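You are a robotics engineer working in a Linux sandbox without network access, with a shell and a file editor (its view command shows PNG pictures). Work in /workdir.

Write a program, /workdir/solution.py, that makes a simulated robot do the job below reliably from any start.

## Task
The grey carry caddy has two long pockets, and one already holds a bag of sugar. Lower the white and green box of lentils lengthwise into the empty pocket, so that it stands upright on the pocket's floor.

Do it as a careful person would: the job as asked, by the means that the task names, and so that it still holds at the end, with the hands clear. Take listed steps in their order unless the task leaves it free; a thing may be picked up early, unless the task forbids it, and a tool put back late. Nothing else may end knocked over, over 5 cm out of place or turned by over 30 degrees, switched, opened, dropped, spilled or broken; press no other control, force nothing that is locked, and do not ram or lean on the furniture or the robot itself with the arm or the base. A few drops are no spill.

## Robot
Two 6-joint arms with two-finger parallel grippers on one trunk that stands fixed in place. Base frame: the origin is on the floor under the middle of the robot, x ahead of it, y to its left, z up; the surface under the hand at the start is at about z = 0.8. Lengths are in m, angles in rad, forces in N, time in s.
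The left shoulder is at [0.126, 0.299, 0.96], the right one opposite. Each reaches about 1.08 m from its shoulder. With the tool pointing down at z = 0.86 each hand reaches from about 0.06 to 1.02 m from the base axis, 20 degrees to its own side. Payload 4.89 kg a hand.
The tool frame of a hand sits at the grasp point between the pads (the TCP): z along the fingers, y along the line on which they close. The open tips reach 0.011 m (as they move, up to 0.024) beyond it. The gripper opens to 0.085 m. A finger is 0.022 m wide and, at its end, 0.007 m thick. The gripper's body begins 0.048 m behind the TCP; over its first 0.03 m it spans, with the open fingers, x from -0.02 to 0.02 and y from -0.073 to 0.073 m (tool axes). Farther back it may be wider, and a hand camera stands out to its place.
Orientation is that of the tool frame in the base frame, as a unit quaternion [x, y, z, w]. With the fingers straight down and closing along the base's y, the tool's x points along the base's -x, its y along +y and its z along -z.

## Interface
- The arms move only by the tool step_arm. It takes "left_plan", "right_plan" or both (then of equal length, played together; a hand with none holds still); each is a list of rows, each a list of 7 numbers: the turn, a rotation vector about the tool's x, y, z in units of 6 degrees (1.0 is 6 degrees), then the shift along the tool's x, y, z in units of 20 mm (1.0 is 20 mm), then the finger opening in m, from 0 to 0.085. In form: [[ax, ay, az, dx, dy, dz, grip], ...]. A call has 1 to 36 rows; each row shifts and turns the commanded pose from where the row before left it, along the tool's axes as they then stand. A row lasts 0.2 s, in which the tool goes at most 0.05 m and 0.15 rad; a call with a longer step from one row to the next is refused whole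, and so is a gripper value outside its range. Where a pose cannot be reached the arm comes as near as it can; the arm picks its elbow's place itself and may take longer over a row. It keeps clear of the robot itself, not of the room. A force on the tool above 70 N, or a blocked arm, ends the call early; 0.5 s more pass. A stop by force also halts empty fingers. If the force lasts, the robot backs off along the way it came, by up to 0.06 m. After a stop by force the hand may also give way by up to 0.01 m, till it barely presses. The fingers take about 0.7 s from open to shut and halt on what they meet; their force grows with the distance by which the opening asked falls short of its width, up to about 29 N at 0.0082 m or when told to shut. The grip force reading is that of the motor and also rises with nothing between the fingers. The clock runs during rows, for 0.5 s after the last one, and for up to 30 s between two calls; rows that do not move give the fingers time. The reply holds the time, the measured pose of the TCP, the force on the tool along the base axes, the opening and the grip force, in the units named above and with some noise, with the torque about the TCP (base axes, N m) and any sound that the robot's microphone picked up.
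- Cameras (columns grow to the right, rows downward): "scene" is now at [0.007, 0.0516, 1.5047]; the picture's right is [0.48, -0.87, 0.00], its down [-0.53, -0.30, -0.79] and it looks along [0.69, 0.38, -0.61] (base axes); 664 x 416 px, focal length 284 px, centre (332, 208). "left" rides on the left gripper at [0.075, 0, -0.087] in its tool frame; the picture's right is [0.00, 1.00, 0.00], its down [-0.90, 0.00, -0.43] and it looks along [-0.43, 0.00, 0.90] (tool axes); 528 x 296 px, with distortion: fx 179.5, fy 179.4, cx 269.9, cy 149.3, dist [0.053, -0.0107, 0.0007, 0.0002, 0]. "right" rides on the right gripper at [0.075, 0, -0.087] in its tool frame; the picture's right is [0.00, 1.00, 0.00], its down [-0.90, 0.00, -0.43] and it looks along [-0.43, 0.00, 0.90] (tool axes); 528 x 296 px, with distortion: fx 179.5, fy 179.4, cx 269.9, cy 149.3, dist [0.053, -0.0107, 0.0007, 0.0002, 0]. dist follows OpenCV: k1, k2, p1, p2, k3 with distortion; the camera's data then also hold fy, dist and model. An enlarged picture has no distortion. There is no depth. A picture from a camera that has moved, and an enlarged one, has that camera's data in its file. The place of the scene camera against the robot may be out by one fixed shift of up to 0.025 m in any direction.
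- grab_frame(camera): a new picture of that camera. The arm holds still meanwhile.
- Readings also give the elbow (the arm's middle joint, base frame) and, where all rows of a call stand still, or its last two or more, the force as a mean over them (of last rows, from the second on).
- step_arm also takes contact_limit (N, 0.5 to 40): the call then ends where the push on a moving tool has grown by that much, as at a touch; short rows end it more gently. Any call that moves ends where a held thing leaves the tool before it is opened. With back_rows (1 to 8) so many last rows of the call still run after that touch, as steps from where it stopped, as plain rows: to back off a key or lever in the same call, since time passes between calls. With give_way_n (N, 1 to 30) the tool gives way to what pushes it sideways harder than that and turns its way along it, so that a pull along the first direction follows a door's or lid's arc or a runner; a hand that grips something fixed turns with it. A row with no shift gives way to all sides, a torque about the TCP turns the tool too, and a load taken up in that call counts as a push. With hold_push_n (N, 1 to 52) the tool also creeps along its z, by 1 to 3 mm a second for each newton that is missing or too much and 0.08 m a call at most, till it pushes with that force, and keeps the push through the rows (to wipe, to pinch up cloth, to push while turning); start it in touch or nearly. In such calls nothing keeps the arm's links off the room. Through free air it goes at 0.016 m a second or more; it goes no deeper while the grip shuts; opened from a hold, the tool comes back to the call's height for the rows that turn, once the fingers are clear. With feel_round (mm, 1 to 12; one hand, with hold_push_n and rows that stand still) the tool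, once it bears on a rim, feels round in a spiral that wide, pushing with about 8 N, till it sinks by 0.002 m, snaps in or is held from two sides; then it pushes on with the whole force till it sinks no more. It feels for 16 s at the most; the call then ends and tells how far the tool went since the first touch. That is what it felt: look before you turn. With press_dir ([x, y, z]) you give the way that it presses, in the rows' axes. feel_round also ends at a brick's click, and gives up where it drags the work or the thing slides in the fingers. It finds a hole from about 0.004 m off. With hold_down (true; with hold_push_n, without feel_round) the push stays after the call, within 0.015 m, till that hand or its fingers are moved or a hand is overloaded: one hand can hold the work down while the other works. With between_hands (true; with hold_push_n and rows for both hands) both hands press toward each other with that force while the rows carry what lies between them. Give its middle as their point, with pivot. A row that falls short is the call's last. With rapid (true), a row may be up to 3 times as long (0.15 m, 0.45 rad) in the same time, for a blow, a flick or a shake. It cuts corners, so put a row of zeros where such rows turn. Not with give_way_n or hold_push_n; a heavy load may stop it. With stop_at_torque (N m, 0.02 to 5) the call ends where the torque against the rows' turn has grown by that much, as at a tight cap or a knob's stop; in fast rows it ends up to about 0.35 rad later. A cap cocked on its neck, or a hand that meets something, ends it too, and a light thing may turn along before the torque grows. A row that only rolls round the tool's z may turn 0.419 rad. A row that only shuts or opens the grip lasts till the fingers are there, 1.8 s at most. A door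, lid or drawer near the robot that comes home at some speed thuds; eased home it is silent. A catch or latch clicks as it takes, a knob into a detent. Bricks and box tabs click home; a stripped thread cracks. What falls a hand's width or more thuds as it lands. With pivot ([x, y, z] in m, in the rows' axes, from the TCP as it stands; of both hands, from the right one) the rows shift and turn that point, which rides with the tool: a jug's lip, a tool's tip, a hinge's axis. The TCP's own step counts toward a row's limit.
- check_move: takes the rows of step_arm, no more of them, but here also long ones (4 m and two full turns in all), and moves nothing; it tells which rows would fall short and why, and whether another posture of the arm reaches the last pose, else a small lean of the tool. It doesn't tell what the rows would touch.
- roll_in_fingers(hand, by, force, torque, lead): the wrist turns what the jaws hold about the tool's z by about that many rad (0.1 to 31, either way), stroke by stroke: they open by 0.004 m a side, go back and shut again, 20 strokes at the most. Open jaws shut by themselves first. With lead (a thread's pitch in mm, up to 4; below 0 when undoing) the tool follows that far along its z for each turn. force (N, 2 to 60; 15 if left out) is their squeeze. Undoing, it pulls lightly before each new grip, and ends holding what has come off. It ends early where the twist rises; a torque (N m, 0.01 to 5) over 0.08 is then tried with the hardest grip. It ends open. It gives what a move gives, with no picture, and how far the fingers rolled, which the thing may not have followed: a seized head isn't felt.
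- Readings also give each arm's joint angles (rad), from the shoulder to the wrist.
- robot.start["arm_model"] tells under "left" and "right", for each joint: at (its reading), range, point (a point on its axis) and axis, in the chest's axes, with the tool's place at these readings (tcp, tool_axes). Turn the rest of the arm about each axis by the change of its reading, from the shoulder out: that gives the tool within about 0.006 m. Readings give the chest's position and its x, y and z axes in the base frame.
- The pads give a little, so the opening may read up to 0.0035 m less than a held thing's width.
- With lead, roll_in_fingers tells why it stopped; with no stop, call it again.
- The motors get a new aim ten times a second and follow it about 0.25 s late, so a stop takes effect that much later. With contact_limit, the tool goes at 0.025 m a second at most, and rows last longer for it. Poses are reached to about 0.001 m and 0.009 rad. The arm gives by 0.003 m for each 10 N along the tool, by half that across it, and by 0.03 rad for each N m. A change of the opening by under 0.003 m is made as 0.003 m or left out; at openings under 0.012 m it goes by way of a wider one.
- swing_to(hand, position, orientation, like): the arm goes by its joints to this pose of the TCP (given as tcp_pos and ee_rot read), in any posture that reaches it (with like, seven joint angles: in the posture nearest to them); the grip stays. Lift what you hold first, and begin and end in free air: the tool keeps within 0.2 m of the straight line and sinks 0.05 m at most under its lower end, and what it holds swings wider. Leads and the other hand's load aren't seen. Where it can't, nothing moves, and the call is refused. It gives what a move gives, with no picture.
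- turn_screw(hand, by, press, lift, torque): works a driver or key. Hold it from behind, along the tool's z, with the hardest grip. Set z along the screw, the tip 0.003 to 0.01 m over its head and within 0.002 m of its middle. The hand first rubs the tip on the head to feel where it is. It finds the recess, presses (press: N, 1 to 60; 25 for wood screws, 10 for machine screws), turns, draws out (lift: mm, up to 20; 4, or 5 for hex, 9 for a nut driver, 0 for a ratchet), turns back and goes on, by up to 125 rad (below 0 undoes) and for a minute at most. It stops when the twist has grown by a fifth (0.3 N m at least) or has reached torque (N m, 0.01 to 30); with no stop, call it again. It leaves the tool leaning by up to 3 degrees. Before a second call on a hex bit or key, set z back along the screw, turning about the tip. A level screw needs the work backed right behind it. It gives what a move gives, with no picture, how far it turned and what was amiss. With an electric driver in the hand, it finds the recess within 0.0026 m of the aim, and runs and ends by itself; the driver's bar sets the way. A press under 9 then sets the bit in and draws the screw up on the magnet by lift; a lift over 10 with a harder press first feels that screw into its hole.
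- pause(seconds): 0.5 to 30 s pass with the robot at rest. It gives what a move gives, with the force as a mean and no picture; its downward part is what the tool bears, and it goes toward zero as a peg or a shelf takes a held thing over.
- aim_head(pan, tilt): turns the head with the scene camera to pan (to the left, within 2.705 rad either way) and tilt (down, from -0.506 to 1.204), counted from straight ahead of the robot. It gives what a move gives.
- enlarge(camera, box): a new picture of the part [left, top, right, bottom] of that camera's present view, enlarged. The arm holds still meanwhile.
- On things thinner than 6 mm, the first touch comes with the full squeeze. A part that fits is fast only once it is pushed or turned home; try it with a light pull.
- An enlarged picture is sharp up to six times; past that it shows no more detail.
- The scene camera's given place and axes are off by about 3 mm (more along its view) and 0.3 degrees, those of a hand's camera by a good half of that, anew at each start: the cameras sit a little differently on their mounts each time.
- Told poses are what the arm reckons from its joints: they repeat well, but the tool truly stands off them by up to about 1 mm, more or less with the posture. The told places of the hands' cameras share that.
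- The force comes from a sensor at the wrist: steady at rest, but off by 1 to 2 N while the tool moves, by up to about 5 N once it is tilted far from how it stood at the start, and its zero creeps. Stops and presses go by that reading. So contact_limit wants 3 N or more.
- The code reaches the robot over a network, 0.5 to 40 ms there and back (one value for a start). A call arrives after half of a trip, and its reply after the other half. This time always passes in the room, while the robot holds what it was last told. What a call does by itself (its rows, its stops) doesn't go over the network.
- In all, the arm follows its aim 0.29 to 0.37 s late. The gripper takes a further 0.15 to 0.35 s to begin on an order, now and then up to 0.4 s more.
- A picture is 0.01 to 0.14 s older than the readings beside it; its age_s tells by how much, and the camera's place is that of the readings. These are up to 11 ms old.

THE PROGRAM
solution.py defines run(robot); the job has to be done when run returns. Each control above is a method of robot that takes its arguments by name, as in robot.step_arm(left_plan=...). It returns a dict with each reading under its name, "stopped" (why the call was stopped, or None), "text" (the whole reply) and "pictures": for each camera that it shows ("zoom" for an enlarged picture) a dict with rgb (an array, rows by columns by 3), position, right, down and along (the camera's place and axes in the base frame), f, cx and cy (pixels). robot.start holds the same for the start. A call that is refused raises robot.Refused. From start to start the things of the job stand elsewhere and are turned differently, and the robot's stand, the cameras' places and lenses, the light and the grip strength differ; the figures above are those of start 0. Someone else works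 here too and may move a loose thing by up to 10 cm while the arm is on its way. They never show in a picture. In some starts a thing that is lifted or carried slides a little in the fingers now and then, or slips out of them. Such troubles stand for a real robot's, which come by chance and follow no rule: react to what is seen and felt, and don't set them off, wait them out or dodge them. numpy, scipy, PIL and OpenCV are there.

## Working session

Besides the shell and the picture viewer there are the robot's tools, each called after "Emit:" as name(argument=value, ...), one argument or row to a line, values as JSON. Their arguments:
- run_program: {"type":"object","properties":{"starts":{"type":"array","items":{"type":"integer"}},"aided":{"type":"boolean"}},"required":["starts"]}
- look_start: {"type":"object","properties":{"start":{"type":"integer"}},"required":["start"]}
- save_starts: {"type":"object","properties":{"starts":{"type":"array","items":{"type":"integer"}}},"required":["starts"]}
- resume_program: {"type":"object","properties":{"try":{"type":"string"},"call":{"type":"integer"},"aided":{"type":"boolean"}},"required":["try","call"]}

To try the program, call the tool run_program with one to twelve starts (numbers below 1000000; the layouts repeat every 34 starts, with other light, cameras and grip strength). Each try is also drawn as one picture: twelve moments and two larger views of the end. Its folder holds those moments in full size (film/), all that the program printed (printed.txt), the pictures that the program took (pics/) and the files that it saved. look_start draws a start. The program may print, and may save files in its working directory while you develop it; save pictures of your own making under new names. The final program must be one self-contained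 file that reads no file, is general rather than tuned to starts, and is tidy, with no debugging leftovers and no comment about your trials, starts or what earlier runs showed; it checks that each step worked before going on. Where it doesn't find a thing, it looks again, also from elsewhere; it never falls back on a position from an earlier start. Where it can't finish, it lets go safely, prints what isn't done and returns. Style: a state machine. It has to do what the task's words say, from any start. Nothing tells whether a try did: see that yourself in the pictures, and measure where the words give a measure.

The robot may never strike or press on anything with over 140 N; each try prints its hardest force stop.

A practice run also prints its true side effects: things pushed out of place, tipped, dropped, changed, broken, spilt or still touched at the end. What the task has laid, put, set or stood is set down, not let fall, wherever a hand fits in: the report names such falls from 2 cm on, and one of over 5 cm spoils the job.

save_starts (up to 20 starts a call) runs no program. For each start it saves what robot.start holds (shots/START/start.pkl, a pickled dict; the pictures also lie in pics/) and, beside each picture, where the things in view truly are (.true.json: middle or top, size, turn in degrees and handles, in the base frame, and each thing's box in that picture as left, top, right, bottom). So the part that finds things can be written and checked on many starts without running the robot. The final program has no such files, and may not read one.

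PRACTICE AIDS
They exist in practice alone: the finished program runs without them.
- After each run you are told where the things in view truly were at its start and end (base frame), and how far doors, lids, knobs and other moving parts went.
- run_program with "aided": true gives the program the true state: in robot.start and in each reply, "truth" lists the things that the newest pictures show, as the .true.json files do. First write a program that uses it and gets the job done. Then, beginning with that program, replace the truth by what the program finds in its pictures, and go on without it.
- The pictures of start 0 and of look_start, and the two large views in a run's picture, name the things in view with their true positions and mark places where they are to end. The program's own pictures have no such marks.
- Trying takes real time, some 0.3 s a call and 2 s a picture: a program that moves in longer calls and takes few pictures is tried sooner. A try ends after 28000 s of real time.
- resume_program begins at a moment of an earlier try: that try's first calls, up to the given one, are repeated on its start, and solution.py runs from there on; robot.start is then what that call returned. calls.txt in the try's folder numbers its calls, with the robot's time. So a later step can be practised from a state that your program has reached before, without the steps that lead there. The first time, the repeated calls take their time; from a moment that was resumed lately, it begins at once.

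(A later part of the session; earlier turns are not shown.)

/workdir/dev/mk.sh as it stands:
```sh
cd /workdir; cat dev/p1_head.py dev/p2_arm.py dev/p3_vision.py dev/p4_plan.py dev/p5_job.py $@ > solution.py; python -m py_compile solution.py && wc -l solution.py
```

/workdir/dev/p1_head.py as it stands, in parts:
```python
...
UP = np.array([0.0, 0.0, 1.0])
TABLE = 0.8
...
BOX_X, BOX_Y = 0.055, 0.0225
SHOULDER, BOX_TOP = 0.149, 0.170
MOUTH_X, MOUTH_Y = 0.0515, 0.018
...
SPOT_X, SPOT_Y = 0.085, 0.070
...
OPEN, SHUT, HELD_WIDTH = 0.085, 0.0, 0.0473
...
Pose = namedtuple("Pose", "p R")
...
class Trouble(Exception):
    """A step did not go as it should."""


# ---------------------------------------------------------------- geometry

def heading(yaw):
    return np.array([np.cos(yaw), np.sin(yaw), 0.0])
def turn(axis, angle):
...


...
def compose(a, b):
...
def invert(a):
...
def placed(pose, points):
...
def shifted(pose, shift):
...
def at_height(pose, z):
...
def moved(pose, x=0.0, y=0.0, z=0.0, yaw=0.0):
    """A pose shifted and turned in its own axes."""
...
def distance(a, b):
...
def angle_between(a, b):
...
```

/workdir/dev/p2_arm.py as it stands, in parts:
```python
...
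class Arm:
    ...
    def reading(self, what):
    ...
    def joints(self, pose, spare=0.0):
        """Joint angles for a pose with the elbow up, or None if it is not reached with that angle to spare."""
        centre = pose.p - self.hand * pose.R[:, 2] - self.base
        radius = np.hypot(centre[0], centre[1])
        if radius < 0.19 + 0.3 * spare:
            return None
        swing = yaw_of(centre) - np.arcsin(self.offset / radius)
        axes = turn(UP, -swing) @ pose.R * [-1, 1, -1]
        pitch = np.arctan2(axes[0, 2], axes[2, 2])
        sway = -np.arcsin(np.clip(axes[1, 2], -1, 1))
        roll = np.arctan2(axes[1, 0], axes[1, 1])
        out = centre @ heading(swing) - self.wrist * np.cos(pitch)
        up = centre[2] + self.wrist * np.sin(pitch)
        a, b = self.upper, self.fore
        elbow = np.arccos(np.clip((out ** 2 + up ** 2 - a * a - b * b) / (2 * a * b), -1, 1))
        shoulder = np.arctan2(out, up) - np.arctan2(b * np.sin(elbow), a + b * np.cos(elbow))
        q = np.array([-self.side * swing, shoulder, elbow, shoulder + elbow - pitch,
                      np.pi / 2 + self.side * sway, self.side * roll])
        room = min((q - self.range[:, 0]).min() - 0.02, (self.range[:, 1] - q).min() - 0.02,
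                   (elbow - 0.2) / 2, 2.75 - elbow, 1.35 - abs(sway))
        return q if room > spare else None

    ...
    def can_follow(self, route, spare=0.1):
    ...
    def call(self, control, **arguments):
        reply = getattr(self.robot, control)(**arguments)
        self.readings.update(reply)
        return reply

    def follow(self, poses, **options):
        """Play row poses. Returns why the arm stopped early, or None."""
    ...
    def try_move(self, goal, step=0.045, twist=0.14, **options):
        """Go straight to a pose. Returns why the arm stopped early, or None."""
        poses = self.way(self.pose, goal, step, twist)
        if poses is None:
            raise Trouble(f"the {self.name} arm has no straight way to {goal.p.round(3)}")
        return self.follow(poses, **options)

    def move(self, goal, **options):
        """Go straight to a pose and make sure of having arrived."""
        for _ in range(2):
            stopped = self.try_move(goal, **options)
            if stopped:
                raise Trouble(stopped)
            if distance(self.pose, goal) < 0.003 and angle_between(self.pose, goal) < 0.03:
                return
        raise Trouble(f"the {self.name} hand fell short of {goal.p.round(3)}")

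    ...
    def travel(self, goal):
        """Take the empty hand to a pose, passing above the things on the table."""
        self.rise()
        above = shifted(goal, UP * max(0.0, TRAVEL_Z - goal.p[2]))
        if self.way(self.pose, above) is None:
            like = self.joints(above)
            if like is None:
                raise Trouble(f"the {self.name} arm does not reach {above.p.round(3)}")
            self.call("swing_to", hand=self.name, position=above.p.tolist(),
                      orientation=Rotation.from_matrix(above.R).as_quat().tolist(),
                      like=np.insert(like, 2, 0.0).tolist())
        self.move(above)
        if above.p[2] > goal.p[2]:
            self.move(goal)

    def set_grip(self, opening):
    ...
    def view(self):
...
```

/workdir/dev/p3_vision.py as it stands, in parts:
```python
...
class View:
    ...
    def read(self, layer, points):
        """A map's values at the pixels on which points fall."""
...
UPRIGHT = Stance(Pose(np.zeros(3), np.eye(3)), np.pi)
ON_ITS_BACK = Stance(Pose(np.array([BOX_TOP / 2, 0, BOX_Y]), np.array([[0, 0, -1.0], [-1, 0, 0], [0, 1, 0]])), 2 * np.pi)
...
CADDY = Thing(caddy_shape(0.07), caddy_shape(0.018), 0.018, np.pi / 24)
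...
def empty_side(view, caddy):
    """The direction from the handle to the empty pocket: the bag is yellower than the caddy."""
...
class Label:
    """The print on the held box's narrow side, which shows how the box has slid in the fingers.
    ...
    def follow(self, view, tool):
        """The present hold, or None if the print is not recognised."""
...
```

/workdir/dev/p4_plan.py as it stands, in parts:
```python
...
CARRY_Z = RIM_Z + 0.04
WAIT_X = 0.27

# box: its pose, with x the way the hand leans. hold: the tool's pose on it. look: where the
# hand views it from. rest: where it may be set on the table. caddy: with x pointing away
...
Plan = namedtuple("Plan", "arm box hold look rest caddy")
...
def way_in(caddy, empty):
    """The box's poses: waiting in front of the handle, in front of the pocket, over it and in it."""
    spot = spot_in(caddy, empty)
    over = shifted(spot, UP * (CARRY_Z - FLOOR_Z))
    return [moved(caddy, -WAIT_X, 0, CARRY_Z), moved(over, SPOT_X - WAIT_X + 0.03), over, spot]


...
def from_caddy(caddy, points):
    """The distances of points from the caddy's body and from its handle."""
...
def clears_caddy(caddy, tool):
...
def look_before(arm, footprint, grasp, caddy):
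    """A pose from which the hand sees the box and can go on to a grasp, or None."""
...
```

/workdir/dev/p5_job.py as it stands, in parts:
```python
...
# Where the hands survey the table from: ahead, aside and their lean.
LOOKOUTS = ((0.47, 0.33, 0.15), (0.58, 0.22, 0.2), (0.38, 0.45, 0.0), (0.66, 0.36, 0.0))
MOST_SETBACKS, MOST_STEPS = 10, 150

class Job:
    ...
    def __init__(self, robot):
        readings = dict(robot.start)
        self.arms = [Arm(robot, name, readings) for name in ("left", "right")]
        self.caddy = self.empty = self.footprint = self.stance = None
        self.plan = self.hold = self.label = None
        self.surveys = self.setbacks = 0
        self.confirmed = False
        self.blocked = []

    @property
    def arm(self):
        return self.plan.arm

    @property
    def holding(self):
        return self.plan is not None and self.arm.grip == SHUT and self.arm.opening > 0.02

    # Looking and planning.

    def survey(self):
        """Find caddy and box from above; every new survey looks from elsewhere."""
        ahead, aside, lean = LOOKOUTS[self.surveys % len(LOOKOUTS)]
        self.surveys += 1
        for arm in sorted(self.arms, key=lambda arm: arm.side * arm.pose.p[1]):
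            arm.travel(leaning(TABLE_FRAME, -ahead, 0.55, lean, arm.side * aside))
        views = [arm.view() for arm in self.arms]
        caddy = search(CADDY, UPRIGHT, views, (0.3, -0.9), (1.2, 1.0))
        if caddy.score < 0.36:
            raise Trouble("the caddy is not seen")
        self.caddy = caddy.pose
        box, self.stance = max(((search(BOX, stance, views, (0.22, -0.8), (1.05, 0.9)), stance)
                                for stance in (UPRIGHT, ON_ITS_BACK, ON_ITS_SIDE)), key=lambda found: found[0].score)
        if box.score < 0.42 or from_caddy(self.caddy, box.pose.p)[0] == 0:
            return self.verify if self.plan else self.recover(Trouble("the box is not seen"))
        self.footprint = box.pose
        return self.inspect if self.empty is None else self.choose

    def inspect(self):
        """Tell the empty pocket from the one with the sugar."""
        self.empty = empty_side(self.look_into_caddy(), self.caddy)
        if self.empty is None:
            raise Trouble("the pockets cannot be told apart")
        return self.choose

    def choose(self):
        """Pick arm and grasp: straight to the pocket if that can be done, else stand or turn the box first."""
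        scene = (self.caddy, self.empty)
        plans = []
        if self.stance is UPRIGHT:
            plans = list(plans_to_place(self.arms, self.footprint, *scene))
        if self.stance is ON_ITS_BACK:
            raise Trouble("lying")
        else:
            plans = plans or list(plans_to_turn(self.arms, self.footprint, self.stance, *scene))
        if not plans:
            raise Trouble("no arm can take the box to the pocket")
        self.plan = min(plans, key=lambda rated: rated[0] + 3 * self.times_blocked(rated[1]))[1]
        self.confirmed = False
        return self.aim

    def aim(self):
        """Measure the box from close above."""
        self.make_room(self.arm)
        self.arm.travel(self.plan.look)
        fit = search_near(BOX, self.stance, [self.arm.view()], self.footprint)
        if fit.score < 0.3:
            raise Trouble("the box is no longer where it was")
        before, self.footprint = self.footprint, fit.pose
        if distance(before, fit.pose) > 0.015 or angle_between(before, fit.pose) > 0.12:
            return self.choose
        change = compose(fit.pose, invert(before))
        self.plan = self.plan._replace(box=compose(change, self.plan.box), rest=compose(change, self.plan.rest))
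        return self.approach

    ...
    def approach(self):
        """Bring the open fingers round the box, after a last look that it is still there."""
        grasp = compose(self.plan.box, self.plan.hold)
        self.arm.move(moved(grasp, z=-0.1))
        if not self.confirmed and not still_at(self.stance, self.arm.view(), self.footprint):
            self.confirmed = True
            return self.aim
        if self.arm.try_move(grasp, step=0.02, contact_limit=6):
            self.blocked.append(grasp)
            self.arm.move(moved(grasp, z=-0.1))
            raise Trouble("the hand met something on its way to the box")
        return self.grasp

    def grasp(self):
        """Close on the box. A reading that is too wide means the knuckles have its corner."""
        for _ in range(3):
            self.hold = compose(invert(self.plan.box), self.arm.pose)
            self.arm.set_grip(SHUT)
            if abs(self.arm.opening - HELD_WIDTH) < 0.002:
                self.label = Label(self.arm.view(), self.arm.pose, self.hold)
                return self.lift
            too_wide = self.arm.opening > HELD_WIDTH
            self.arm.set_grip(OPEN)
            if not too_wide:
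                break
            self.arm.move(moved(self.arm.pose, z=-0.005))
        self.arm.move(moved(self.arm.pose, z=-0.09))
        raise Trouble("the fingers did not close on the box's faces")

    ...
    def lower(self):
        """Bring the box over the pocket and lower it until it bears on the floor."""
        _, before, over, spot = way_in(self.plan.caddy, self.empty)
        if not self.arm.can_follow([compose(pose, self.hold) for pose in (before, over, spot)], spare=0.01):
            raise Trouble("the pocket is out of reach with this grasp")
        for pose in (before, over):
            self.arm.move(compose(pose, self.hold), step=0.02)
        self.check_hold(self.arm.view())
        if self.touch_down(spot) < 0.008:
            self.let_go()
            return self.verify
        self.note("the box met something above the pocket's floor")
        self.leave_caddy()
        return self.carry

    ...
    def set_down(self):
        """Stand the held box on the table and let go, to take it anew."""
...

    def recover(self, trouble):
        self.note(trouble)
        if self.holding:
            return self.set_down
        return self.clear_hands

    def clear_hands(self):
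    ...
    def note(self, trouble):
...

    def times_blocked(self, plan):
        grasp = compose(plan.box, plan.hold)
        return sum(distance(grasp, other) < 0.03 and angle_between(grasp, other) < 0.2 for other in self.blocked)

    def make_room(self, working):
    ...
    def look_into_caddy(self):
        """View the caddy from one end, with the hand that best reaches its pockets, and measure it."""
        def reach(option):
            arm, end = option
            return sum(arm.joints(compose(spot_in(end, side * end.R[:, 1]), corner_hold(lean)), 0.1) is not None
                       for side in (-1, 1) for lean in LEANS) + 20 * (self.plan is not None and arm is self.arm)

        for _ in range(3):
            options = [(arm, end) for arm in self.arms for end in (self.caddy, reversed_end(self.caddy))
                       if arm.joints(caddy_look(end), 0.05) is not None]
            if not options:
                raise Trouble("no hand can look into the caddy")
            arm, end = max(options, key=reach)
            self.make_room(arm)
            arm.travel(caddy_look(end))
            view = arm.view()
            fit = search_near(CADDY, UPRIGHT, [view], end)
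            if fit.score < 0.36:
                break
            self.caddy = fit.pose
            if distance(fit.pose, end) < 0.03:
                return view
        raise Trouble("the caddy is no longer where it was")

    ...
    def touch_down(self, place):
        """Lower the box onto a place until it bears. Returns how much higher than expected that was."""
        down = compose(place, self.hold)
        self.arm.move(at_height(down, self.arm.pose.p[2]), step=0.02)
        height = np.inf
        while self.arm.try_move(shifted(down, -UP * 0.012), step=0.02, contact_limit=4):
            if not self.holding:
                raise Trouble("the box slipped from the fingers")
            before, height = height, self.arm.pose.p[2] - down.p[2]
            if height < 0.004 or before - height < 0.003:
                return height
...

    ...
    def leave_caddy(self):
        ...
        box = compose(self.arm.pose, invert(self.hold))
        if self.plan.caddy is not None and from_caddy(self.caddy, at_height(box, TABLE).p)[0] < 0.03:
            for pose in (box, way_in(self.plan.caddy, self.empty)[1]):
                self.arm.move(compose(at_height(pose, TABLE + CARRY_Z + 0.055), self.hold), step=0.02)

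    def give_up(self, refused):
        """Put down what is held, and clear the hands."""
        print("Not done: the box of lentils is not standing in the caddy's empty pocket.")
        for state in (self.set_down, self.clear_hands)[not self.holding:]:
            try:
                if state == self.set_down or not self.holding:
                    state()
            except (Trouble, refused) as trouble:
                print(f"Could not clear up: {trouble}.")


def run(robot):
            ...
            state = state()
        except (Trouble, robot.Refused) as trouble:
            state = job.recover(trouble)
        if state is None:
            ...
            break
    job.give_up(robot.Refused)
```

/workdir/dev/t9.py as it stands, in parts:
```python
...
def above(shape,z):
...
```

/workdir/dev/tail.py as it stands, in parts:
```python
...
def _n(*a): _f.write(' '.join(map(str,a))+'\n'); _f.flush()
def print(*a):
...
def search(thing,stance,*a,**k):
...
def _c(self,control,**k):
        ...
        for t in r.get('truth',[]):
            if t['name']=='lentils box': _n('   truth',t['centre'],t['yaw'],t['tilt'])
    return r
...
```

```bash
cd /workdir && python - <<'E'
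def sub(f,*pairs):
    s=open(f).read()
    for a,b in pairs:
        assert s.count(a)==1,(f,a,s.count(a))
        s=s.replace(a,b)
    open(f,'w').write(s)
sub('dev/p1_head.py',('''    """A step did not go as it should."""
''','''    """A step did not go as it should."""


class NoWay(Trouble):
    """The arm cannot get to where a step needs it."""
'''))
sub('dev/p2_arm.py',('''        centre = pose.p - self.hand * pose.R[:, 2] - self.base
        radius = np.hypot(centre[0], centre[1])
        if radius < 0.19 + 0.3 * spare:
            return None
''','''        wrist = pose.p - self.hand * pose.R[:, 2]
        centre = wrist - self.base
        radius = np.hypot(centre[0], centre[1])
        from_other_arm = np.hypot(*(wrist - self.base * [1, -1, 1])[:2])
        if min(radius - 0.19, np.hypot(*wrist[:2]) - 0.2, from_other_arm - 0.27) < 0.3 * spare:
            return None
'''),('raise Trouble(f"the {self.name} arm has no','raise NoWay(f"the {self.name} arm has no'),
('raise Trouble(f"the {self.name} hand fell','raise NoWay(f"the {self.name} hand fell'),
('raise Trouble(f"the {self.name} arm does not','raise NoWay(f"the {self.name} arm does not'),
('''        reply = getattr(self.robot, control)(**arguments)
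''','''        try:
            reply = getattr(self.robot, control)(**arguments)
        except self.robot.Refused as refusal:
            raise NoWay(str(refusal)) from refusal
'''))
sub('dev/p4_plan.py',('''    """The box's poses: waiting in front of the handle, in front of the pocket, over it and in it."""''','''    """The box's poses: before the pocket, turned aside so that the camera sees past it; over it; in it."""'''),
('''    return [moved(caddy, -WAIT_X, 0, CARRY_Z), moved(over, SPOT_X - WAIT_X + 0.03), over, spot]''','''    return [moved(over, SPOT_X - WAIT_X, yaw=0.5 * np.sign(caddy.R[:, 1] @ empty)), over, spot]'''))
sub('dev/p5_job.py',
("LOOKOUTS = ((0.47, 0.33, 0.15), (0.58, 0.22, 0.2), (0.38, 0.45, 0.0), (0.66, 0.36, 0.0))","LOOKOUTS = ((0.47, 0.33, 0.15), (0.40, 0.22, 0.1), (0.50, 0.20, 0.35), (0.42, 0.48, 0.25))"),
("MOST_SETBACKS, MOST_STEPS = 10, 150","MOST_SETBACKS, MOST_STEPS = 24, 300"),
("self.surveys = self.setbacks = 0","self.surveys = self.setbacks = 0"),
('''        """Find caddy and box from above; every new survey looks from elsewhere."""''','''        """Find caddy and box from above. Until one leads to a grasp, each survey looks from elsewhere."""'''),
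('''        caddy = search(CADDY, UPRIGHT, views, (0.3, -0.9), (1.2, 1.0))
        if caddy.score < 0.36:
            raise Trouble("the caddy is not seen")
        self.caddy = caddy.pose
''','''        if self.empty is None:
            caddy = search(CADDY, UPRIGHT, views, (0.3, -0.9), (1.2, 1.0))
            if caddy.score < 0.36:
                raise Trouble("the caddy is not seen")
            self.caddy = caddy.pose
'''),
('''            return self.verify if self.plan else self.recover(Trouble("the box is not seen"))
''','''            if self.empty is not None:
                return self.verify
            raise Trouble("the box is not seen")
'''),
('''            self.blocked.append(grasp)
            self.arm.move(moved(grasp, z=-0.1))
            raise Trouble("the hand met''','''            self.arm.move(moved(grasp, z=-0.1))
            raise NoWay("the hand met'''),
('''                self.label = Label(self.arm.view(), self.arm.pose, self.hold)
''','''                self.label = Label(self.arm.view(), self.arm.pose, self.hold)
                self.surveys = 0
'''),
('''        if fit.score < 0.3:
            raise Trouble("the caddy is no longer where it was")
''','''        if fit.score < 0.32:
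            self.lose_caddy()
'''),
('''        _, before, over, spot = way_in(self.plan.caddy, self.empty)
        if not self.arm.can_follow([compose(pose, self.hold) for pose in (before, over, spot)], spare=0.01):
            raise Trouble("the pocket is out of reach with this grasp")
        for pose in (before, over):
            self.arm.move(compose(pose, self.hold), step=0.02)
''','''        _, over, spot = way_in(self.plan.caddy, self.empty)
        if not self.arm.can_follow([compose(over, self.hold), compose(spot, self.hold)], spare=0.0):
            raise NoWay("the pocket is out of reach with this grasp")
        self.arm.move(compose(over, self.hold), step=0.02)
'''),
('''        self.note(trouble)
        if self.holding:
            return self.set_down
        return self.clear_hands
''','''        """Decide how to go on after a setback. A grasp that led nowhere is avoided from now on."""
        self.note(trouble)
        if self.plan and isinstance(trouble, NoWay):
            self.blocked.append(self.plan)
        return self.set_down if self.is_holding() else self.clear_hands
'''),
('''    @property
    def holding(self):
        return self.plan is not None and self.arm.grip == SHUT and self.arm.opening > 0.02

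''',''),
('''    def times_blocked(self, plan):
        grasp = compose(plan.box, plan.hold)
        return sum(distance(grasp, other) < 0.03 and angle_between(grasp, other) < 0.2 for other in self.blocked)
''','''    def is_holding(self):
        """Whether the fingers, given time to finish closing, still have the box between them."""
        if self.plan is None or self.arm.grip != SHUT:
            return False
        self.arm.call("pause", seconds=0.6)
        return self.arm.opening > 0.02

    def lose_caddy(self):
        self.empty = None
        raise Trouble("the caddy is no longer where it was")

    def times_blocked(self, plan):
        return sum(other.arm is plan.arm and distance(other.box, plan.box) < 0.03
                   and angle_between(other.box, plan.box) < 0.3 for other in self.blocked)
'''),
('''                return view
        raise Trouble("the caddy is no longer where it was")''','''                return view
        self.lose_caddy()'''),
('''                raise Trouble("no hand can look into the caddy")''','''                break'''),
('''            if not self.holding:
                raise Trouble("the box slipped from the fingers")
''','''            if not self.is_holding():
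                raise Trouble("the box slipped from the fingers")
'''),
('''            for pose in (box, way_in(self.plan.caddy, self.empty)[1]):''','''            for pose in (box, moved(box, -WAIT_X - placed(invert(self.plan.caddy), box.p)[0])):'''),
('''    def give_up(self, refused):''','''    def give_up(self):'''),
('''        for state in (self.set_down, self.clear_hands)[not self.holding:]:
            try:
                if state == self.set_down or not self.holding:
                    state()
            except (Trouble, refused) as trouble:
                print(f"Could not clear up: {trouble}.")
''','''        try:
            if self.is_holding():
                self.set_down()
            self.clear_hands()
        except Trouble as trouble:
            print(f"Could not clear up: {trouble}.")
'''),
("except (Trouble, robot.Refused) as trouble:","except Trouble as trouble:"),
("job.give_up(robot.Refused)","job.give_up()"),
)
open('dev/sub.py','w').write('''def sub(f,*pairs):
    s=open(f).read()
    for a,b in pairs:
        assert s.count(a)==1,(f,a,s.count(a))
        s=s.replace(a,b)
    open(f,'w').write(s)
''')
E
python dev/t12.py | grep -v "lean 50"; sh dev/mk.sh dev/tail.py
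```

```text
1.0 1.0 [[-2.96706  2.96706]
 [-1.65806  1.95477]
 [ 0.03491  2.86234]
 [-1.15192  4.76475]
 [-2.96706  2.96706]
 [-3.05433  3.05433]] 0.24201817
14 1 2.5 right lean 30 yaw -25 0.0
15 1 3.0 left lean 30 yaw -44 0.0
18 3 2.55 left lean 55 yaw -143 0.0
1058 solution.py
```

```bash
cd /workdir && python - <<'E'
import sys;sys.path.insert(0,'dev')
from sub import sub
sub('dev/p5_job.py',
('''        if self.empty is None:
            caddy = search(CADDY, UPRIGHT, views, (0.3, -0.9), (1.2, 1.0))
''','''        known = self.caddy is not None
        if not known:
            caddy = search(CADDY, UPRIGHT, views, (0.3, -0.9), (1.2, 1.0))
'''),
('''        if box.score < 0.42 or from_caddy(self.caddy, box.pose.p)[0] == 0:
            if self.empty is not None:
                return self.verify
            raise Trouble("the box is not seen")
        self.footprint = box.pose
        return self.inspect if self.empty is None else self.choose
''','''        on_table = box.score > 0.42 and from_caddy(self.caddy, box.pose.p)[0] > 0
        self.footprint = box.pose if on_table else None
        return self.choose if known else self.inspect
'''),
('''        """Tell the empty pocket from the one with the sugar."""
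        self.empty = empty_side(self.look_into_caddy(), self.caddy)
        if self.empty is None:
            raise Trouble("the pockets cannot be told apart")
''','''        """Confirm the caddy from close by, and tell the empty pocket from the one with the sugar."""
        view = self.look_into_caddy()
        if self.empty is None:
            self.empty = empty_side(view, self.caddy)
        if self.empty is None:
            self.lose_caddy("its pockets cannot be told apart")
'''),
('''        scene = (self.caddy, self.empty)
''','''        if self.caddy is None:
            return self.survey
        if self.footprint is None:
            return self.verify
        scene = (self.caddy, self.empty)
'''),
('''    def lose_caddy(self):
        self.empty = None
        raise Trouble("the caddy is no longer where it was")
''','''    def lose_caddy(self, why="it is not where it was"):
        self.caddy = None
        raise Trouble(f"the caddy must be sought again, as {why}")
'''),
("from_caddy(self.caddy, at_height(box, TABLE).p)","from_caddy(self.plan.caddy, at_height(box, TABLE).p)"),
("state = job.recover(trouble)","state = partial(job.recover, trouble)"),
)
E
sh dev/mk.sh dev/tail.py
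```

```text
1062 solution.py
```

Emit:
run_program(
  starts=[2,4,12,14,15,18,8,28],
)

```text
start 2: the program ran to its end; ended at 59 s after 31 calls; force stops 0; side effects: none; picture: runs/013_start2/film.png
truly, at the start (base frame, m): lentils box middle [0.726, 0.008, 0.885], turned -88.0 degrees; bag of sugar middle [0.906, 0.225, 0.873], turned -135.0 degrees; cereal bowl middle [0.679, -0.424, 0.834], turned -135.0 degrees; tumbler middle [0.541, -0.491, 0.846], turned -135.0 degrees; carry caddy middle [0.948, 0.184, 0.905], turned -135.0 degrees; trivet middle [0.866, -0.244, 0.809], turned -135.0 degrees
truly, at the end (base frame, m): lentils box middle [0.931, 0.072, 0.889], turned -135.0 degrees; sponge middle [0.898, -0.092, 0.816]
truly, parts that move: cutlery drawer slides from 0 (shut) to 330 (open) mm: 0 at the start, 0 to 0 on the way, 0 at the end; small plate knob turns from 0 (shut) to -250 (open) degrees: -0 at the start, -0 to -0 on the way, -0 at the end
The box of lentils stands in the pocket.

start 4: the program ran to its end; ended at 89 s after 47 calls; force stops 0; side effects: none; picture: runs/013_start4/film.png
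truly, at the start (base frame, m): lentils box middle [0.561, -0.17, 0.885], turned -164.0 degrees; cereal bowl middle [0.643, -0.46, 0.834], turned -135.0 degrees; bag of sugar middle [0.871, 0.19, 0.873], turned -135.0 degrees; tumbler middle [0.506, -0.527, 0.846], turned -135.0 degrees; carry caddy middle [0.912, 0.148, 0.905], turned -135.0 degrees; trivet middle [0.831, -0.279, 0.809], turned -135.0 degrees; kitchen timer dial middle [0.594, -0.622, 0.848], turned to 0.0 degrees (shut 0.0, open 355.0); lid middle [0.764, -0.622, 0.859], turned -45.0 degrees; kitchen timer middle [0.594, -0.622, 0.817], turned -135.0 degrees; food box middle [0.764, -0.622, 0.83], turned -45.0 degrees; pasta bowl middle [0.976, -0.467, 0.822], turned -135.0 degrees; sponge middle [0.863, -0.127, 0.816]
truly, at the end (base frame, m): lentils box middle [0.901, 0.035, 0.889], turned -136.0 degrees; sponge middle [0.863, -0.127, 0.816]
truly, parts that move: kitchen timer dial turns from 0 (shut) to 355 (open) degrees: 0 at the start, 0 to 0 on the way, 0 at the end; cutlery drawer slides from 0 (shut) to 330 (open) mm: 0 at the start, 0 to 0 on the way, 0 at the end; small plate knob turns from 0 (shut) to -250 (open) degrees: -0 at the start, -0 to -0 on the way, -0 at the end
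Setback: stopped in row 10 (right hand): the held thing left the tool; the commanded pose 
The box of lentils stands in the pocket.

start 12: the program ran to its end; ended at 57 s after 31 calls; force stops 0; side effects: none; picture: runs/013_start12/film.png
truly, at the start (base frame, m): lentils box middle [0.711, 0.048, 0.885], turned -1.0 degrees; bag of sugar middle [0.871, 0.261, 0.873], turned -135.0 degrees; carry caddy middle [0.912, 0.219, 0.905], turned -135.0 degrees; cereal bowl middle [0.644, -0.389, 0.834], turned -135.0 degrees; trivet middle [0.831, -0.208, 0.809], turned -135.0 degrees; sponge middle [0.863, -0.056, 0.816]; cutlery drawer middle [0.715, -0.078, 0.685], slid to 0.0 (shut 0.0, open 0.33); tumbler middle [0.506, -0.456, 0.846], turned -135.0 degrees
truly, at the end (base frame, m): lentils box middle [0.9, 0.109, 0.889], turned 45.0 degrees; sponge middle [0.863, -0.056, 0.816]
truly, parts that move: cutlery drawer slides from 0 (shut) to 330 (open) mm: 0 at the start, 0 to 0 on the way, 0 at the end; small plate knob turns from 0 (shut) to -250 (open) degrees: -0 at the start, -0 to -0 on the way, -0 at the end
The box of lentils stands in the pocket.

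start 14: the program ran to its end; ended at 57 s after 30 calls; force stops 0; side effects: none; picture: runs/013_start14/film.png
truly, at the start (base frame, m): lentils box middle [0.479, -0.364, 0.885], turned -25.0 degrees; cereal bowl middle [0.644, -0.459, 0.834], turned -135.0 degrees; lid middle [0.764, -0.622, 0.859], turned -45.0 degrees; tumbler middle [0.506, -0.527, 0.846], turned -135.0 degrees; kitchen timer dial middle [0.594, -0.622, 0.848], turned to 0.0 degrees (shut 0.0, open 355.0); food box middle [0.764, -0.622, 0.83], turned -45.0 degrees; trivet middle [0.831, -0.279, 0.809], turned -135.0 degrees; kitchen timer middle [0.594, -0.622, 0.817], turned -135.0 degrees; pasta bowl middle [0.976, -0.467, 0.822], turned -135.0 degrees; serving spoon middle [0.877, -0.587, 0.811], turned -45.0 degrees; bag of sugar middle [0.871, 0.19, 0.873], turned -135.0 degrees; sponge middle [0.863, -0.127, 0.816]; spoon rest middle [0.732, -0.753, 0.814], turned -45.0 degrees; carry caddy middle [0.912, 0.149, 0.905], turned -135.0 degrees; cutlery drawer middle [0.715, -0.149, 0.685], slid to 0.0 (shut 0.0, open 0.33)
truly, at the end (base frame, m): lentils box middle [0.901, 0.036, 0.889], turned 44.0 degrees; sponge middle [0.863, -0.127, 0.816]
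truly, parts that move: kitchen timer dial turns from 0 (shut) to 355 (open) degrees: 0 at the start, 0 to 0 on the way, 0 at the end; cutlery drawer slides from 0 (shut) to 330 (open) mm: 0 at the start, 0 to 0 on the way, 0 at the end; small plate knob turns from 0 (shut) to -250 (open) degrees: -0 at the start, -0 to -0 on the way, -0 at the end
The box of lentils stands in the pocket.

start 15: the program ran to its end; ended at 62 s after 31 calls; force stops 0; side effects: none; picture: runs/013_start15/film.png
truly, at the start (base frame, m): lentils box middle [0.394, 0.117, 0.885], turned 136.0 degrees; tumbler middle [0.68, -0.065, 0.846], turned -90.0 degrees; bag of sugar middle [0.432, 0.7, 0.873], turned -90.0 degrees; cereal bowl middle [0.73, 0.08, 0.834], turned -90.0 degrees; carry caddy middle [0.49, 0.7, 0.905], turned -90.0 degrees; kitchen timer dial middle [0.81, -0.07, 0.848], turned to 0.0 degrees (shut 0.0, open 355.0); kitchen timer middle [0.81, -0.07, 0.817], turned -90.0 degrees; sponge middle [0.65, 0.47, 0.816]; lid middle [0.93, 0.05, 0.859], turned 0.0 degrees
truly, at the end (base frame, m): lentils box middle [0.557, 0.612, 0.889], turned -90.0 degrees; sponge middle [0.65, 0.47, 0.816]
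truly, parts that move: kitchen timer dial turns from 0 (shut) to 355 (open) degrees: 0 at the start, 0 to 0 on the way, 0 at the end; cutlery drawer slides from 0 (shut) to 330 (open) mm: 0 at the start, 0 to 0 on the way, 0 at the end; small plate knob turns from 0 (shut) to -250 (open) degrees: -0 at the start, -0 to -0 on the way, -0 at the end
The box of lentils stands in the pocket.

start 18: the program ran to its end; ended at 190 s after 102 calls; force stops 0; side effects: none; picture: runs/013_start18/film.png
truly, at the start (base frame, m): lentils box middle [0.41, -0.209, 0.885], turned -143.0 degrees; bag of sugar middle [0.835, 0.155, 0.873], turned -135.0 degrees; cereal bowl middle [0.608, -0.495, 0.834], turned -135.0 degrees; carry caddy middle [0.877, 0.113, 0.905], turned -135.0 degrees; trivet middle [0.795, -0.315, 0.809], turned -135.0 degrees; tumbler middle [0.47, -0.562, 0.846], turned -135.0 degrees
truly, at the end (base frame, m): lentils box middle [0.866, 0.001, 0.889], turned -135.0 degrees; sponge middle [0.827, -0.163, 0.816]
truly, parts that move: cutlery drawer slides from 0 (shut) to 330 (open) mm: 0 at the start, 0 to 0 on the way, 0 at the end; kitchen timer dial turns from 0 (shut) to 355 (open) degrees: 0 at the start, 0 to 0 on the way, 0 at the end; small plate knob turns from 0 (shut) to -250 (open) degrees: -0 at the start, -0 to -0 on the way, -0 at the end
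Setback: stopped in row 9 (left hand): the held thing left the tool; the commanded pose is
Setback: stopped in row 6 (right hand): the held thing left the tool; the commanded pose i
Setback: stopped in row 10 (right hand): the held thing left the tool; the commanded pose 
Setback: the box has slid out of its grasp.
The box of lentils stands in the pocket.

start 8: the program ran to its end; ended at 60 s after 31 calls; force stops 0; side effects: none; picture: runs/013_start8/film.png
truly, at the start (base frame, m): lentils box middle [0.455, -0.081, 0.885], turned -42.0 degrees; bag of sugar middle [0.835, 0.225, 0.873], turned -135.0 degrees; carry caddy middle [0.877, 0.184, 0.905], turned -135.0 degrees; cereal bowl middle [0.608, -0.424, 0.834], turned -135.0 degrees; trivet middle [0.795, -0.244, 0.809], turned -135.0 degrees; tumbler middle [0.47, -0.491, 0.846], turned -135.0 degrees; sponge middle [0.827, -0.092, 0.816]; cutlery drawer middle [0.679, -0.114, 0.685], slid to 0.0 (shut 0.0, open 0.33)
truly, at the end (base frame, m): lentils box middle [0.871, 0.07, 0.889], turned 45.0 degrees; sponge middle [0.827, -0.092, 0.816]
truly, parts that move: cutlery drawer slides from 0 (shut) to 330 (open) mm: 0 at the start, 0 to 0 on the way, 0 at the end; small plate knob turns from 0 (shut) to -250 (open) degrees: -0 at the start, -0 to -0 on the way, -0 at the end
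The box of lentils stands in the pocket.

start 28: the program ran to its end; ended at 63 s after 31 calls; force stops 0; side effects: none; picture: runs/013_start28/film.png
truly, at the start (base frame, m): lentils box middle [0.378, 0.363, 0.885], turned 156.0 degrees; bag of sugar middle [0.432, 0.7, 0.873], turned -90.0 degrees; carry caddy middle [0.49, 0.7, 0.905], turned -90.0 degrees; sponge middle [0.65, 0.47, 0.816]; tumbler middle [0.68, -0.065, 0.846], turned -90.0 degrees
truly, at the end (base frame, m): lentils box middle [0.562, 0.616, 0.889], turned 89.0 degrees; sponge middle [0.65, 0.47, 0.816]
truly, parts that move: cutlery drawer slides from 0 (shut) to 330 (open) mm: 0 at the start, 0 to 0 on the way, 0 at the end; small plate knob turns from 0 (shut) to -250 (open) degrees: -0 at the start, -0 to -0 on the way, -0 at the end
The box of lentils stands in the pocket.
```

```bash
cd /workdir && cut -c1-110 runs/013_start18/notes.txt | grep -v "fit box [BS]" | grep -v ">> \(aim\|approach\|grasp\|choose\|leave\|let_go\|clear\)" ; for d in runs/013*; do echo $d $(grep -A2 ">> carry" $d/notes.txt | grep "fit caddy" | tr '\n' ' ') $(grep "touch\|fit top" $d/notes.txt | tail -2 | tr '\n' ' ') $(grep slide $d/notes.txt | tail -1); done
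```

```text
>> survey 0.0 None
   fit caddy U (0.8760,0.1154,0.8000,44.8) 0.77
   fit box U (0.4129,-0.2093,0.8000,36.6) 0.9
>> inspect 5.8 None
   fit caddy U (0.8802,0.1169,0.8000,45.0) 0.57
   plan left lean 55 (0.4129,-0.2093,0.8000,-143.4) rest (0.4129,-0.2093,0.8000,-143.4) caddy (0.8802,0.1169,0
   fit box U (0.4115,-0.2094,0.8000,38.8) 0.56
   fit box U (0.4092,-0.2074,0.8000,36.0) 0.63
>> lift 36.1 left op 0.0471
   slide [-0.5  0.  -0. ] 0.3
>> carry 38.8 left op 0.0471
   stopped stopped in row 9 (left hand): the held thing left the tool; the commanded pose is now the measured 
PRINT Setback: stopped in row 9 (left hand): the held thing left the tool; the commanded pose is now the measu
>> survey 45.6 left op 0.0849
   fit box U (0.4817,-0.2172,0.8000,70.3) 1.06
   plan right lean 50 (0.4817,-0.2172,0.8000,70.3) rest (0.4817,-0.2172,0.8000,70.3) caddy (0.8802,0.1169,0.80
   fit box U (0.4825,-0.2151,0.8000,69.0) 0.54
   fit box U (0.4809,-0.2130,0.8000,70.8) 0.15
>> lift 69.8 right op 0.0471
   stopped stopped in row 6 (right hand): the held thing left the tool; the commanded pose is now the measured
PRINT Setback: stopped in row 6 (right hand): the held thing left the tool; the commanded pose is now the meas
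>> survey 76.2 right op 0.0852
   fit box U (0.4798,-0.2330,0.8000,69.9) 1.03
   plan right lean 50 (0.4798,-0.2330,0.8000,69.9) rest (0.4798,-0.2330,0.8000,69.9) caddy (0.8802,0.1169,0.80
   fit box U (0.4791,-0.2313,0.8000,68.5) 0.53
   fit box U (0.4798,-0.2239,0.8000,70.8) 0.19
>> lift 99.6 right op 0.0471
   stopped stopped in row 10 (right hand): the held thing left the tool; the commanded pose is now the measure
PRINT Setback: stopped in row 10 (right hand): the held thing left the tool; the commanded pose is now the mea
>> survey 106.0 right op 0.0852
   fit box U (0.4821,-0.2343,0.8000,67.9) 1.03
   plan right lean 50 (0.4821,-0.2343,0.8000,67.9) rest (0.4821,-0.2343,0.8000,67.9) caddy (0.8802,0.1169,0.80
   fit box U (0.4815,-0.2319,0.8000,66.6) 0.54
   fit box U (0.4826,-0.2260,0.8000,68.4) 0.19
>> lift 129.6 right op 0.0471
PRINT Setback: the box has slid out of its grasp.
>> set_down 133.3 right op 0.0423
   stopped stopped in row 9 (right hand): the force on the tool changed by as much as was asked; the commanded
   stopped stopped in row 2 (right hand): the force on the tool changed by as much as was asked; the commanded
   touch 37.9
   plan right lean 50 (0.4815,-0.2319,0.8000,66.6) rest (0.4815,-0.2319,0.8000,66.6) caddy (0.8802,0.1169,0.80
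   fit box U (0.4804,-0.2396,0.8000,64.8) 0.54
   fit box U (0.4788,-0.2363,0.8000,67.5) 0.15
>> lift 162.4 right op 0.0471
   slide [ 0.5  0.  -0. ] 0.3
>> carry 165.1 right op 0.0471
   slide [-0.8  0.   4.2] 3.7
   fit caddy U (0.8795,0.1133,0.8000,45.0) 0.41
>> lower 168.5 right op 0.0471
   slide [-1.8  0.   4.4] 4.0
   stopped stopped in row 11 (right hand): the force on the tool changed by as much as was asked; the commande
   touch 1.4
>> verify 186.4 right op 0.0852
   fit caddy U (0.8776,0.1157,0.8000,45.0) 0.56
   fit top U (0.8690,0.0034,0.8040,45.4) 0.39
PRINT The box of lentils stands in the pocket.
runs/013_start12 fit caddy U (0.9105,0.2203,0.8000,45.0) 0.41 touch 0.4 fit top U (0.9037,0.1119,0.8040,45.9) 0.46 slide [-1. 0. 0.] 0.0
runs/013_start14 fit caddy U (0.9074,0.1447,0.8000,44.6) 0.4 touch -0.2 fit top U (0.8976,0.0333,0.8040,44.1) 0.38 slide [0. 0. 0.] 0.9
runs/013_start15 fit caddy U (0.4879,0.6996,0.8000,90.0) 0.42 touch 0.2 fit top U (0.5561,0.6150,0.8040,-269.6) 0.4 slide [-2.3 0. 2.2] 8.0
runs/013_start18 fit caddy U (0.8795,0.1133,0.8000,45.0) 0.41 touch 1.4 fit top U (0.8690,0.0034,0.8040,45.4) 0.39 slide [-1.8 0. 4.4] 4.0
runs/013_start2 fit caddy U (0.9434,0.1837,0.8000,44.8) 0.4 touch -0.1 fit top U (0.9311,0.0732,0.8040,45.0) 0.36 slide [-0. 0. 0.5] 0.6
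runs/013_start28 fit caddy U (0.4907,0.7021,0.8000,90.0) 0.4 touch 0.7 fit top U (0.5619,0.6225,0.8040,-269.1) 0.5 slide [-0. 0. 0.] 0.3
runs/013_start4 fit caddy U (0.9109,0.1456,0.8000,44.8) 0.41 touch 0.0 fit top U (0.9040,0.0352,0.8040,45.0) 0.35 slide [ 0. 0. -0.7] 1.7
runs/013_start8 fit caddy U (0.8842,0.1812,0.8000,44.6) 0.39 touch 0.7 fit top U (0.8766,0.0701,0.8040,45.0) 0.47 slide [-2.9 0. 4.3] 5.2
```

View /workdir/runs/013_start18/film.png

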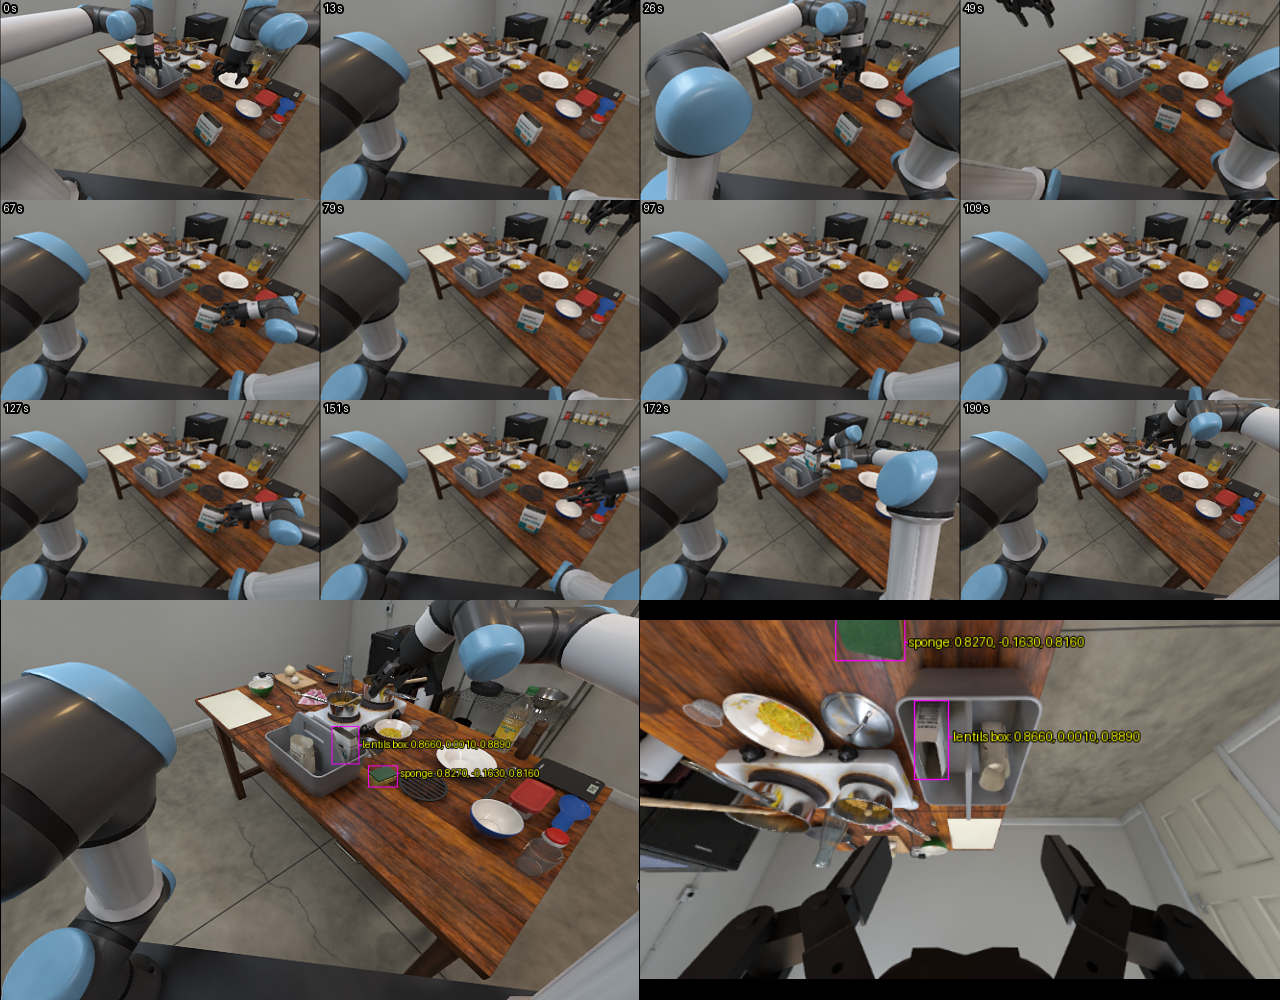

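```bash
cd /workdir && cat >> dev/p4_plan.py <<'E'

def fork_hold(slant, roll, aside):
    """The tool with one finger in the mouth and one outside the upper face, its middle aside from the lip."""
    axes = turn([1, 0, 0], -slant) * [-roll, roll, -1]
    return Pose(np.array([0, MOUTH_Y, BOX_TOP]) + axes @ [0, roll * aside, FORK_DEPTH], axes)


def tipped(box, angle):
    """The lying box with its mouth raised, turned about the edge of its foot."""
    edge, spin = np.array([0, -BOX_Y, 0]), turn([1, 0, 0], -angle)
    return compose(box, Pose(edge - spin @ edge, spin))


def way_up(box, hold):
    """Tool poses that raise the lying box: hooked on the lower finger, then pinched by its wall.

    Pinched, it hangs just clear of the table and ends upright over the place where it lay.
    """
    slant, roll = np.arcsin(-hold.R[1, 2]), np.sign(hold.R[1, 1])
    hooked = [compose(tipped(box, angle), fork_hold(slant - angle, roll, FORK / 2))
              for angle in np.linspace(0, slant, 12)]
    pinched = [shifted(compose(tipped(box, angle), fork_hold(-FLAP_SLOPE, roll, 0)),
                       UP * 0.015 + share * box.R[:, 2] * (BOX_TOP / 2 + BOX_Y))
               for share, angle in zip(np.linspace(0, 1, 12), np.linspace(slant + FLAP_SLOPE, np.pi / 2, 12))]
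    return hooked, pinched


def plans_to_tip(arms, footprint, caddy):
    """Ways to raise a box that lies on a broad face, where it is too wide for the fingers."""
    box = compose(footprint, ON_ITS_BACK.rest)
    for arm, roll, slant in product(arms, (-1, 1), np.radians([40, 45, 35, 30, 50])):
        hold = fork_hold(slant, roll, FORK / 2 - 0.006)
        hooked, pinched = way_up(box, hold)
        look = look_before(arm, footprint, hooked[0], caddy)
        route = hooked[::11] + pinched[::11] + [moved(pinched[-1], z=-0.07)]
        if look and all(clears_caddy(caddy, pose) for pose in route) and arm.can_follow(route):
            yield 4 * abs(slant - 0.7), Plan(arm, box, hold, look, footprint, None)

E
python - <<'E'
import sys;sys.path.insert(0,'dev')
from sub import sub
sub('dev/p4_plan.py',("WAIT_X = 0.27\n","WAIT_X = 0.27\nFORK, FORK_DEPTH, FLAP_SLOPE = 0.052, 0.011, 0.17\n"))
sub('dev/p5_job.py',('''            raise Trouble("lying")
''','''            plans = list(plans_to_tip(self.arms, self.footprint, self.caddy))
'''),
('''        if self.arm.try_move(grasp, step=0.02, contact_limit=6):''','''        if self.stance is ON_ITS_BACK:
            self.arm.set_grip(FORK)
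        if self.arm.try_move(grasp, step=0.02, contact_limit=6):'''),
('''        return self.grasp

''','''        return self.tip_up if self.stance is ON_ITS_BACK else self.grasp

'''),
('''    def recover(self, trouble):''','''    def tip_up(self):
        """Raise the lying box by the wall of its mouth and stand it on its foot."""
        hooked, pinched = way_up(self.plan.box, self.plan.hold)
        self.arm.view()
        stopped = self.arm.follow(hooked)
        self.arm.view()
        if not stopped:
            self.arm.set_grip(SHUT)
            self.arm.view()
            stopped = self.arm.follow(pinched)
            self.arm.view()
        if not stopped:
            self.arm.try_move(shifted(pinched[-1], -UP * 0.03), step=0.01, contact_limit=4)
            self.arm.view()
        self.arm.set_grip(0.022)
        self.arm.view()
        self.arm.move(moved(self.arm.pose, z=-0.07), step=0.01)
        if stopped:
            raise Trouble(stopped)
        return self.clear_hands

    def recover(self, trouble):'''))
sub('dev/tail.py',("_n('   truth',t['centre'],t['yaw'],t['tilt'])","_n('   truth',t['centre'],t['yaw'],t['tilt'],t['foot_top_z'],'op',self.opening,'F',self.reading('force'),self.pose.p)"))
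E
sh dev/mk.sh dev/tail.py
```

```text
1124 solution.py
```

Emit:
run_program(
  starts=[23],
  aided=true,
)

```text
start 23: the program ran to its end; ended at 101 s after 57 calls; force stops 0; side effects: none; picture: runs/014_start23/film.png
truly, at the start (base frame, m): lentils box middle [0.444, -0.182, 0.824], turned -46.0 degrees; cereal bowl middle [0.608, -0.424, 0.834], turned -135.0 degrees; trivet middle [0.795, -0.244, 0.809], turned -135.0 degrees; tumbler middle [0.47, -0.491, 0.846], turned -135.0 degrees; bag of sugar middle [0.835, 0.225, 0.873], turned -135.0 degrees; kitchen timer dial middle [0.559, -0.587, 0.848], turned to 0.0 degrees (shut 0.0, open 355.0); sponge middle [0.827, -0.092, 0.816]; kitchen timer middle [0.559, -0.587, 0.817], turned -135.0 degrees; cutlery drawer middle [0.679, -0.114, 0.685], slid to 0.0 (shut 0.0, open 0.33); lid middle [0.728, -0.587, 0.859], turned -45.0 degrees; carry caddy middle [0.877, 0.184, 0.905], turned -135.0 degrees; food box middle [0.728, -0.587, 0.83], turned -45.0 degrees
truly, at the end (base frame, m): lentils box middle [0.865, 0.071, 0.889], turned 44.0 degrees; sponge middle [0.827, -0.092, 0.816]
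truly, parts that move: kitchen timer dial turns from 0 (shut) to 355 (open) degrees: 0 at the start, 0 to 0 on the way, 0 at the end; cutlery drawer slides from 0 (shut) to 330 (open) mm: 0 at the start, 0 to 0 on the way, 0 at the end; small plate knob turns from 0 (shut) to -250 (open) degrees: -0 at the start, -0 to -0 on the way, -0 at the end
The box of lentils stands in the pocket.
```

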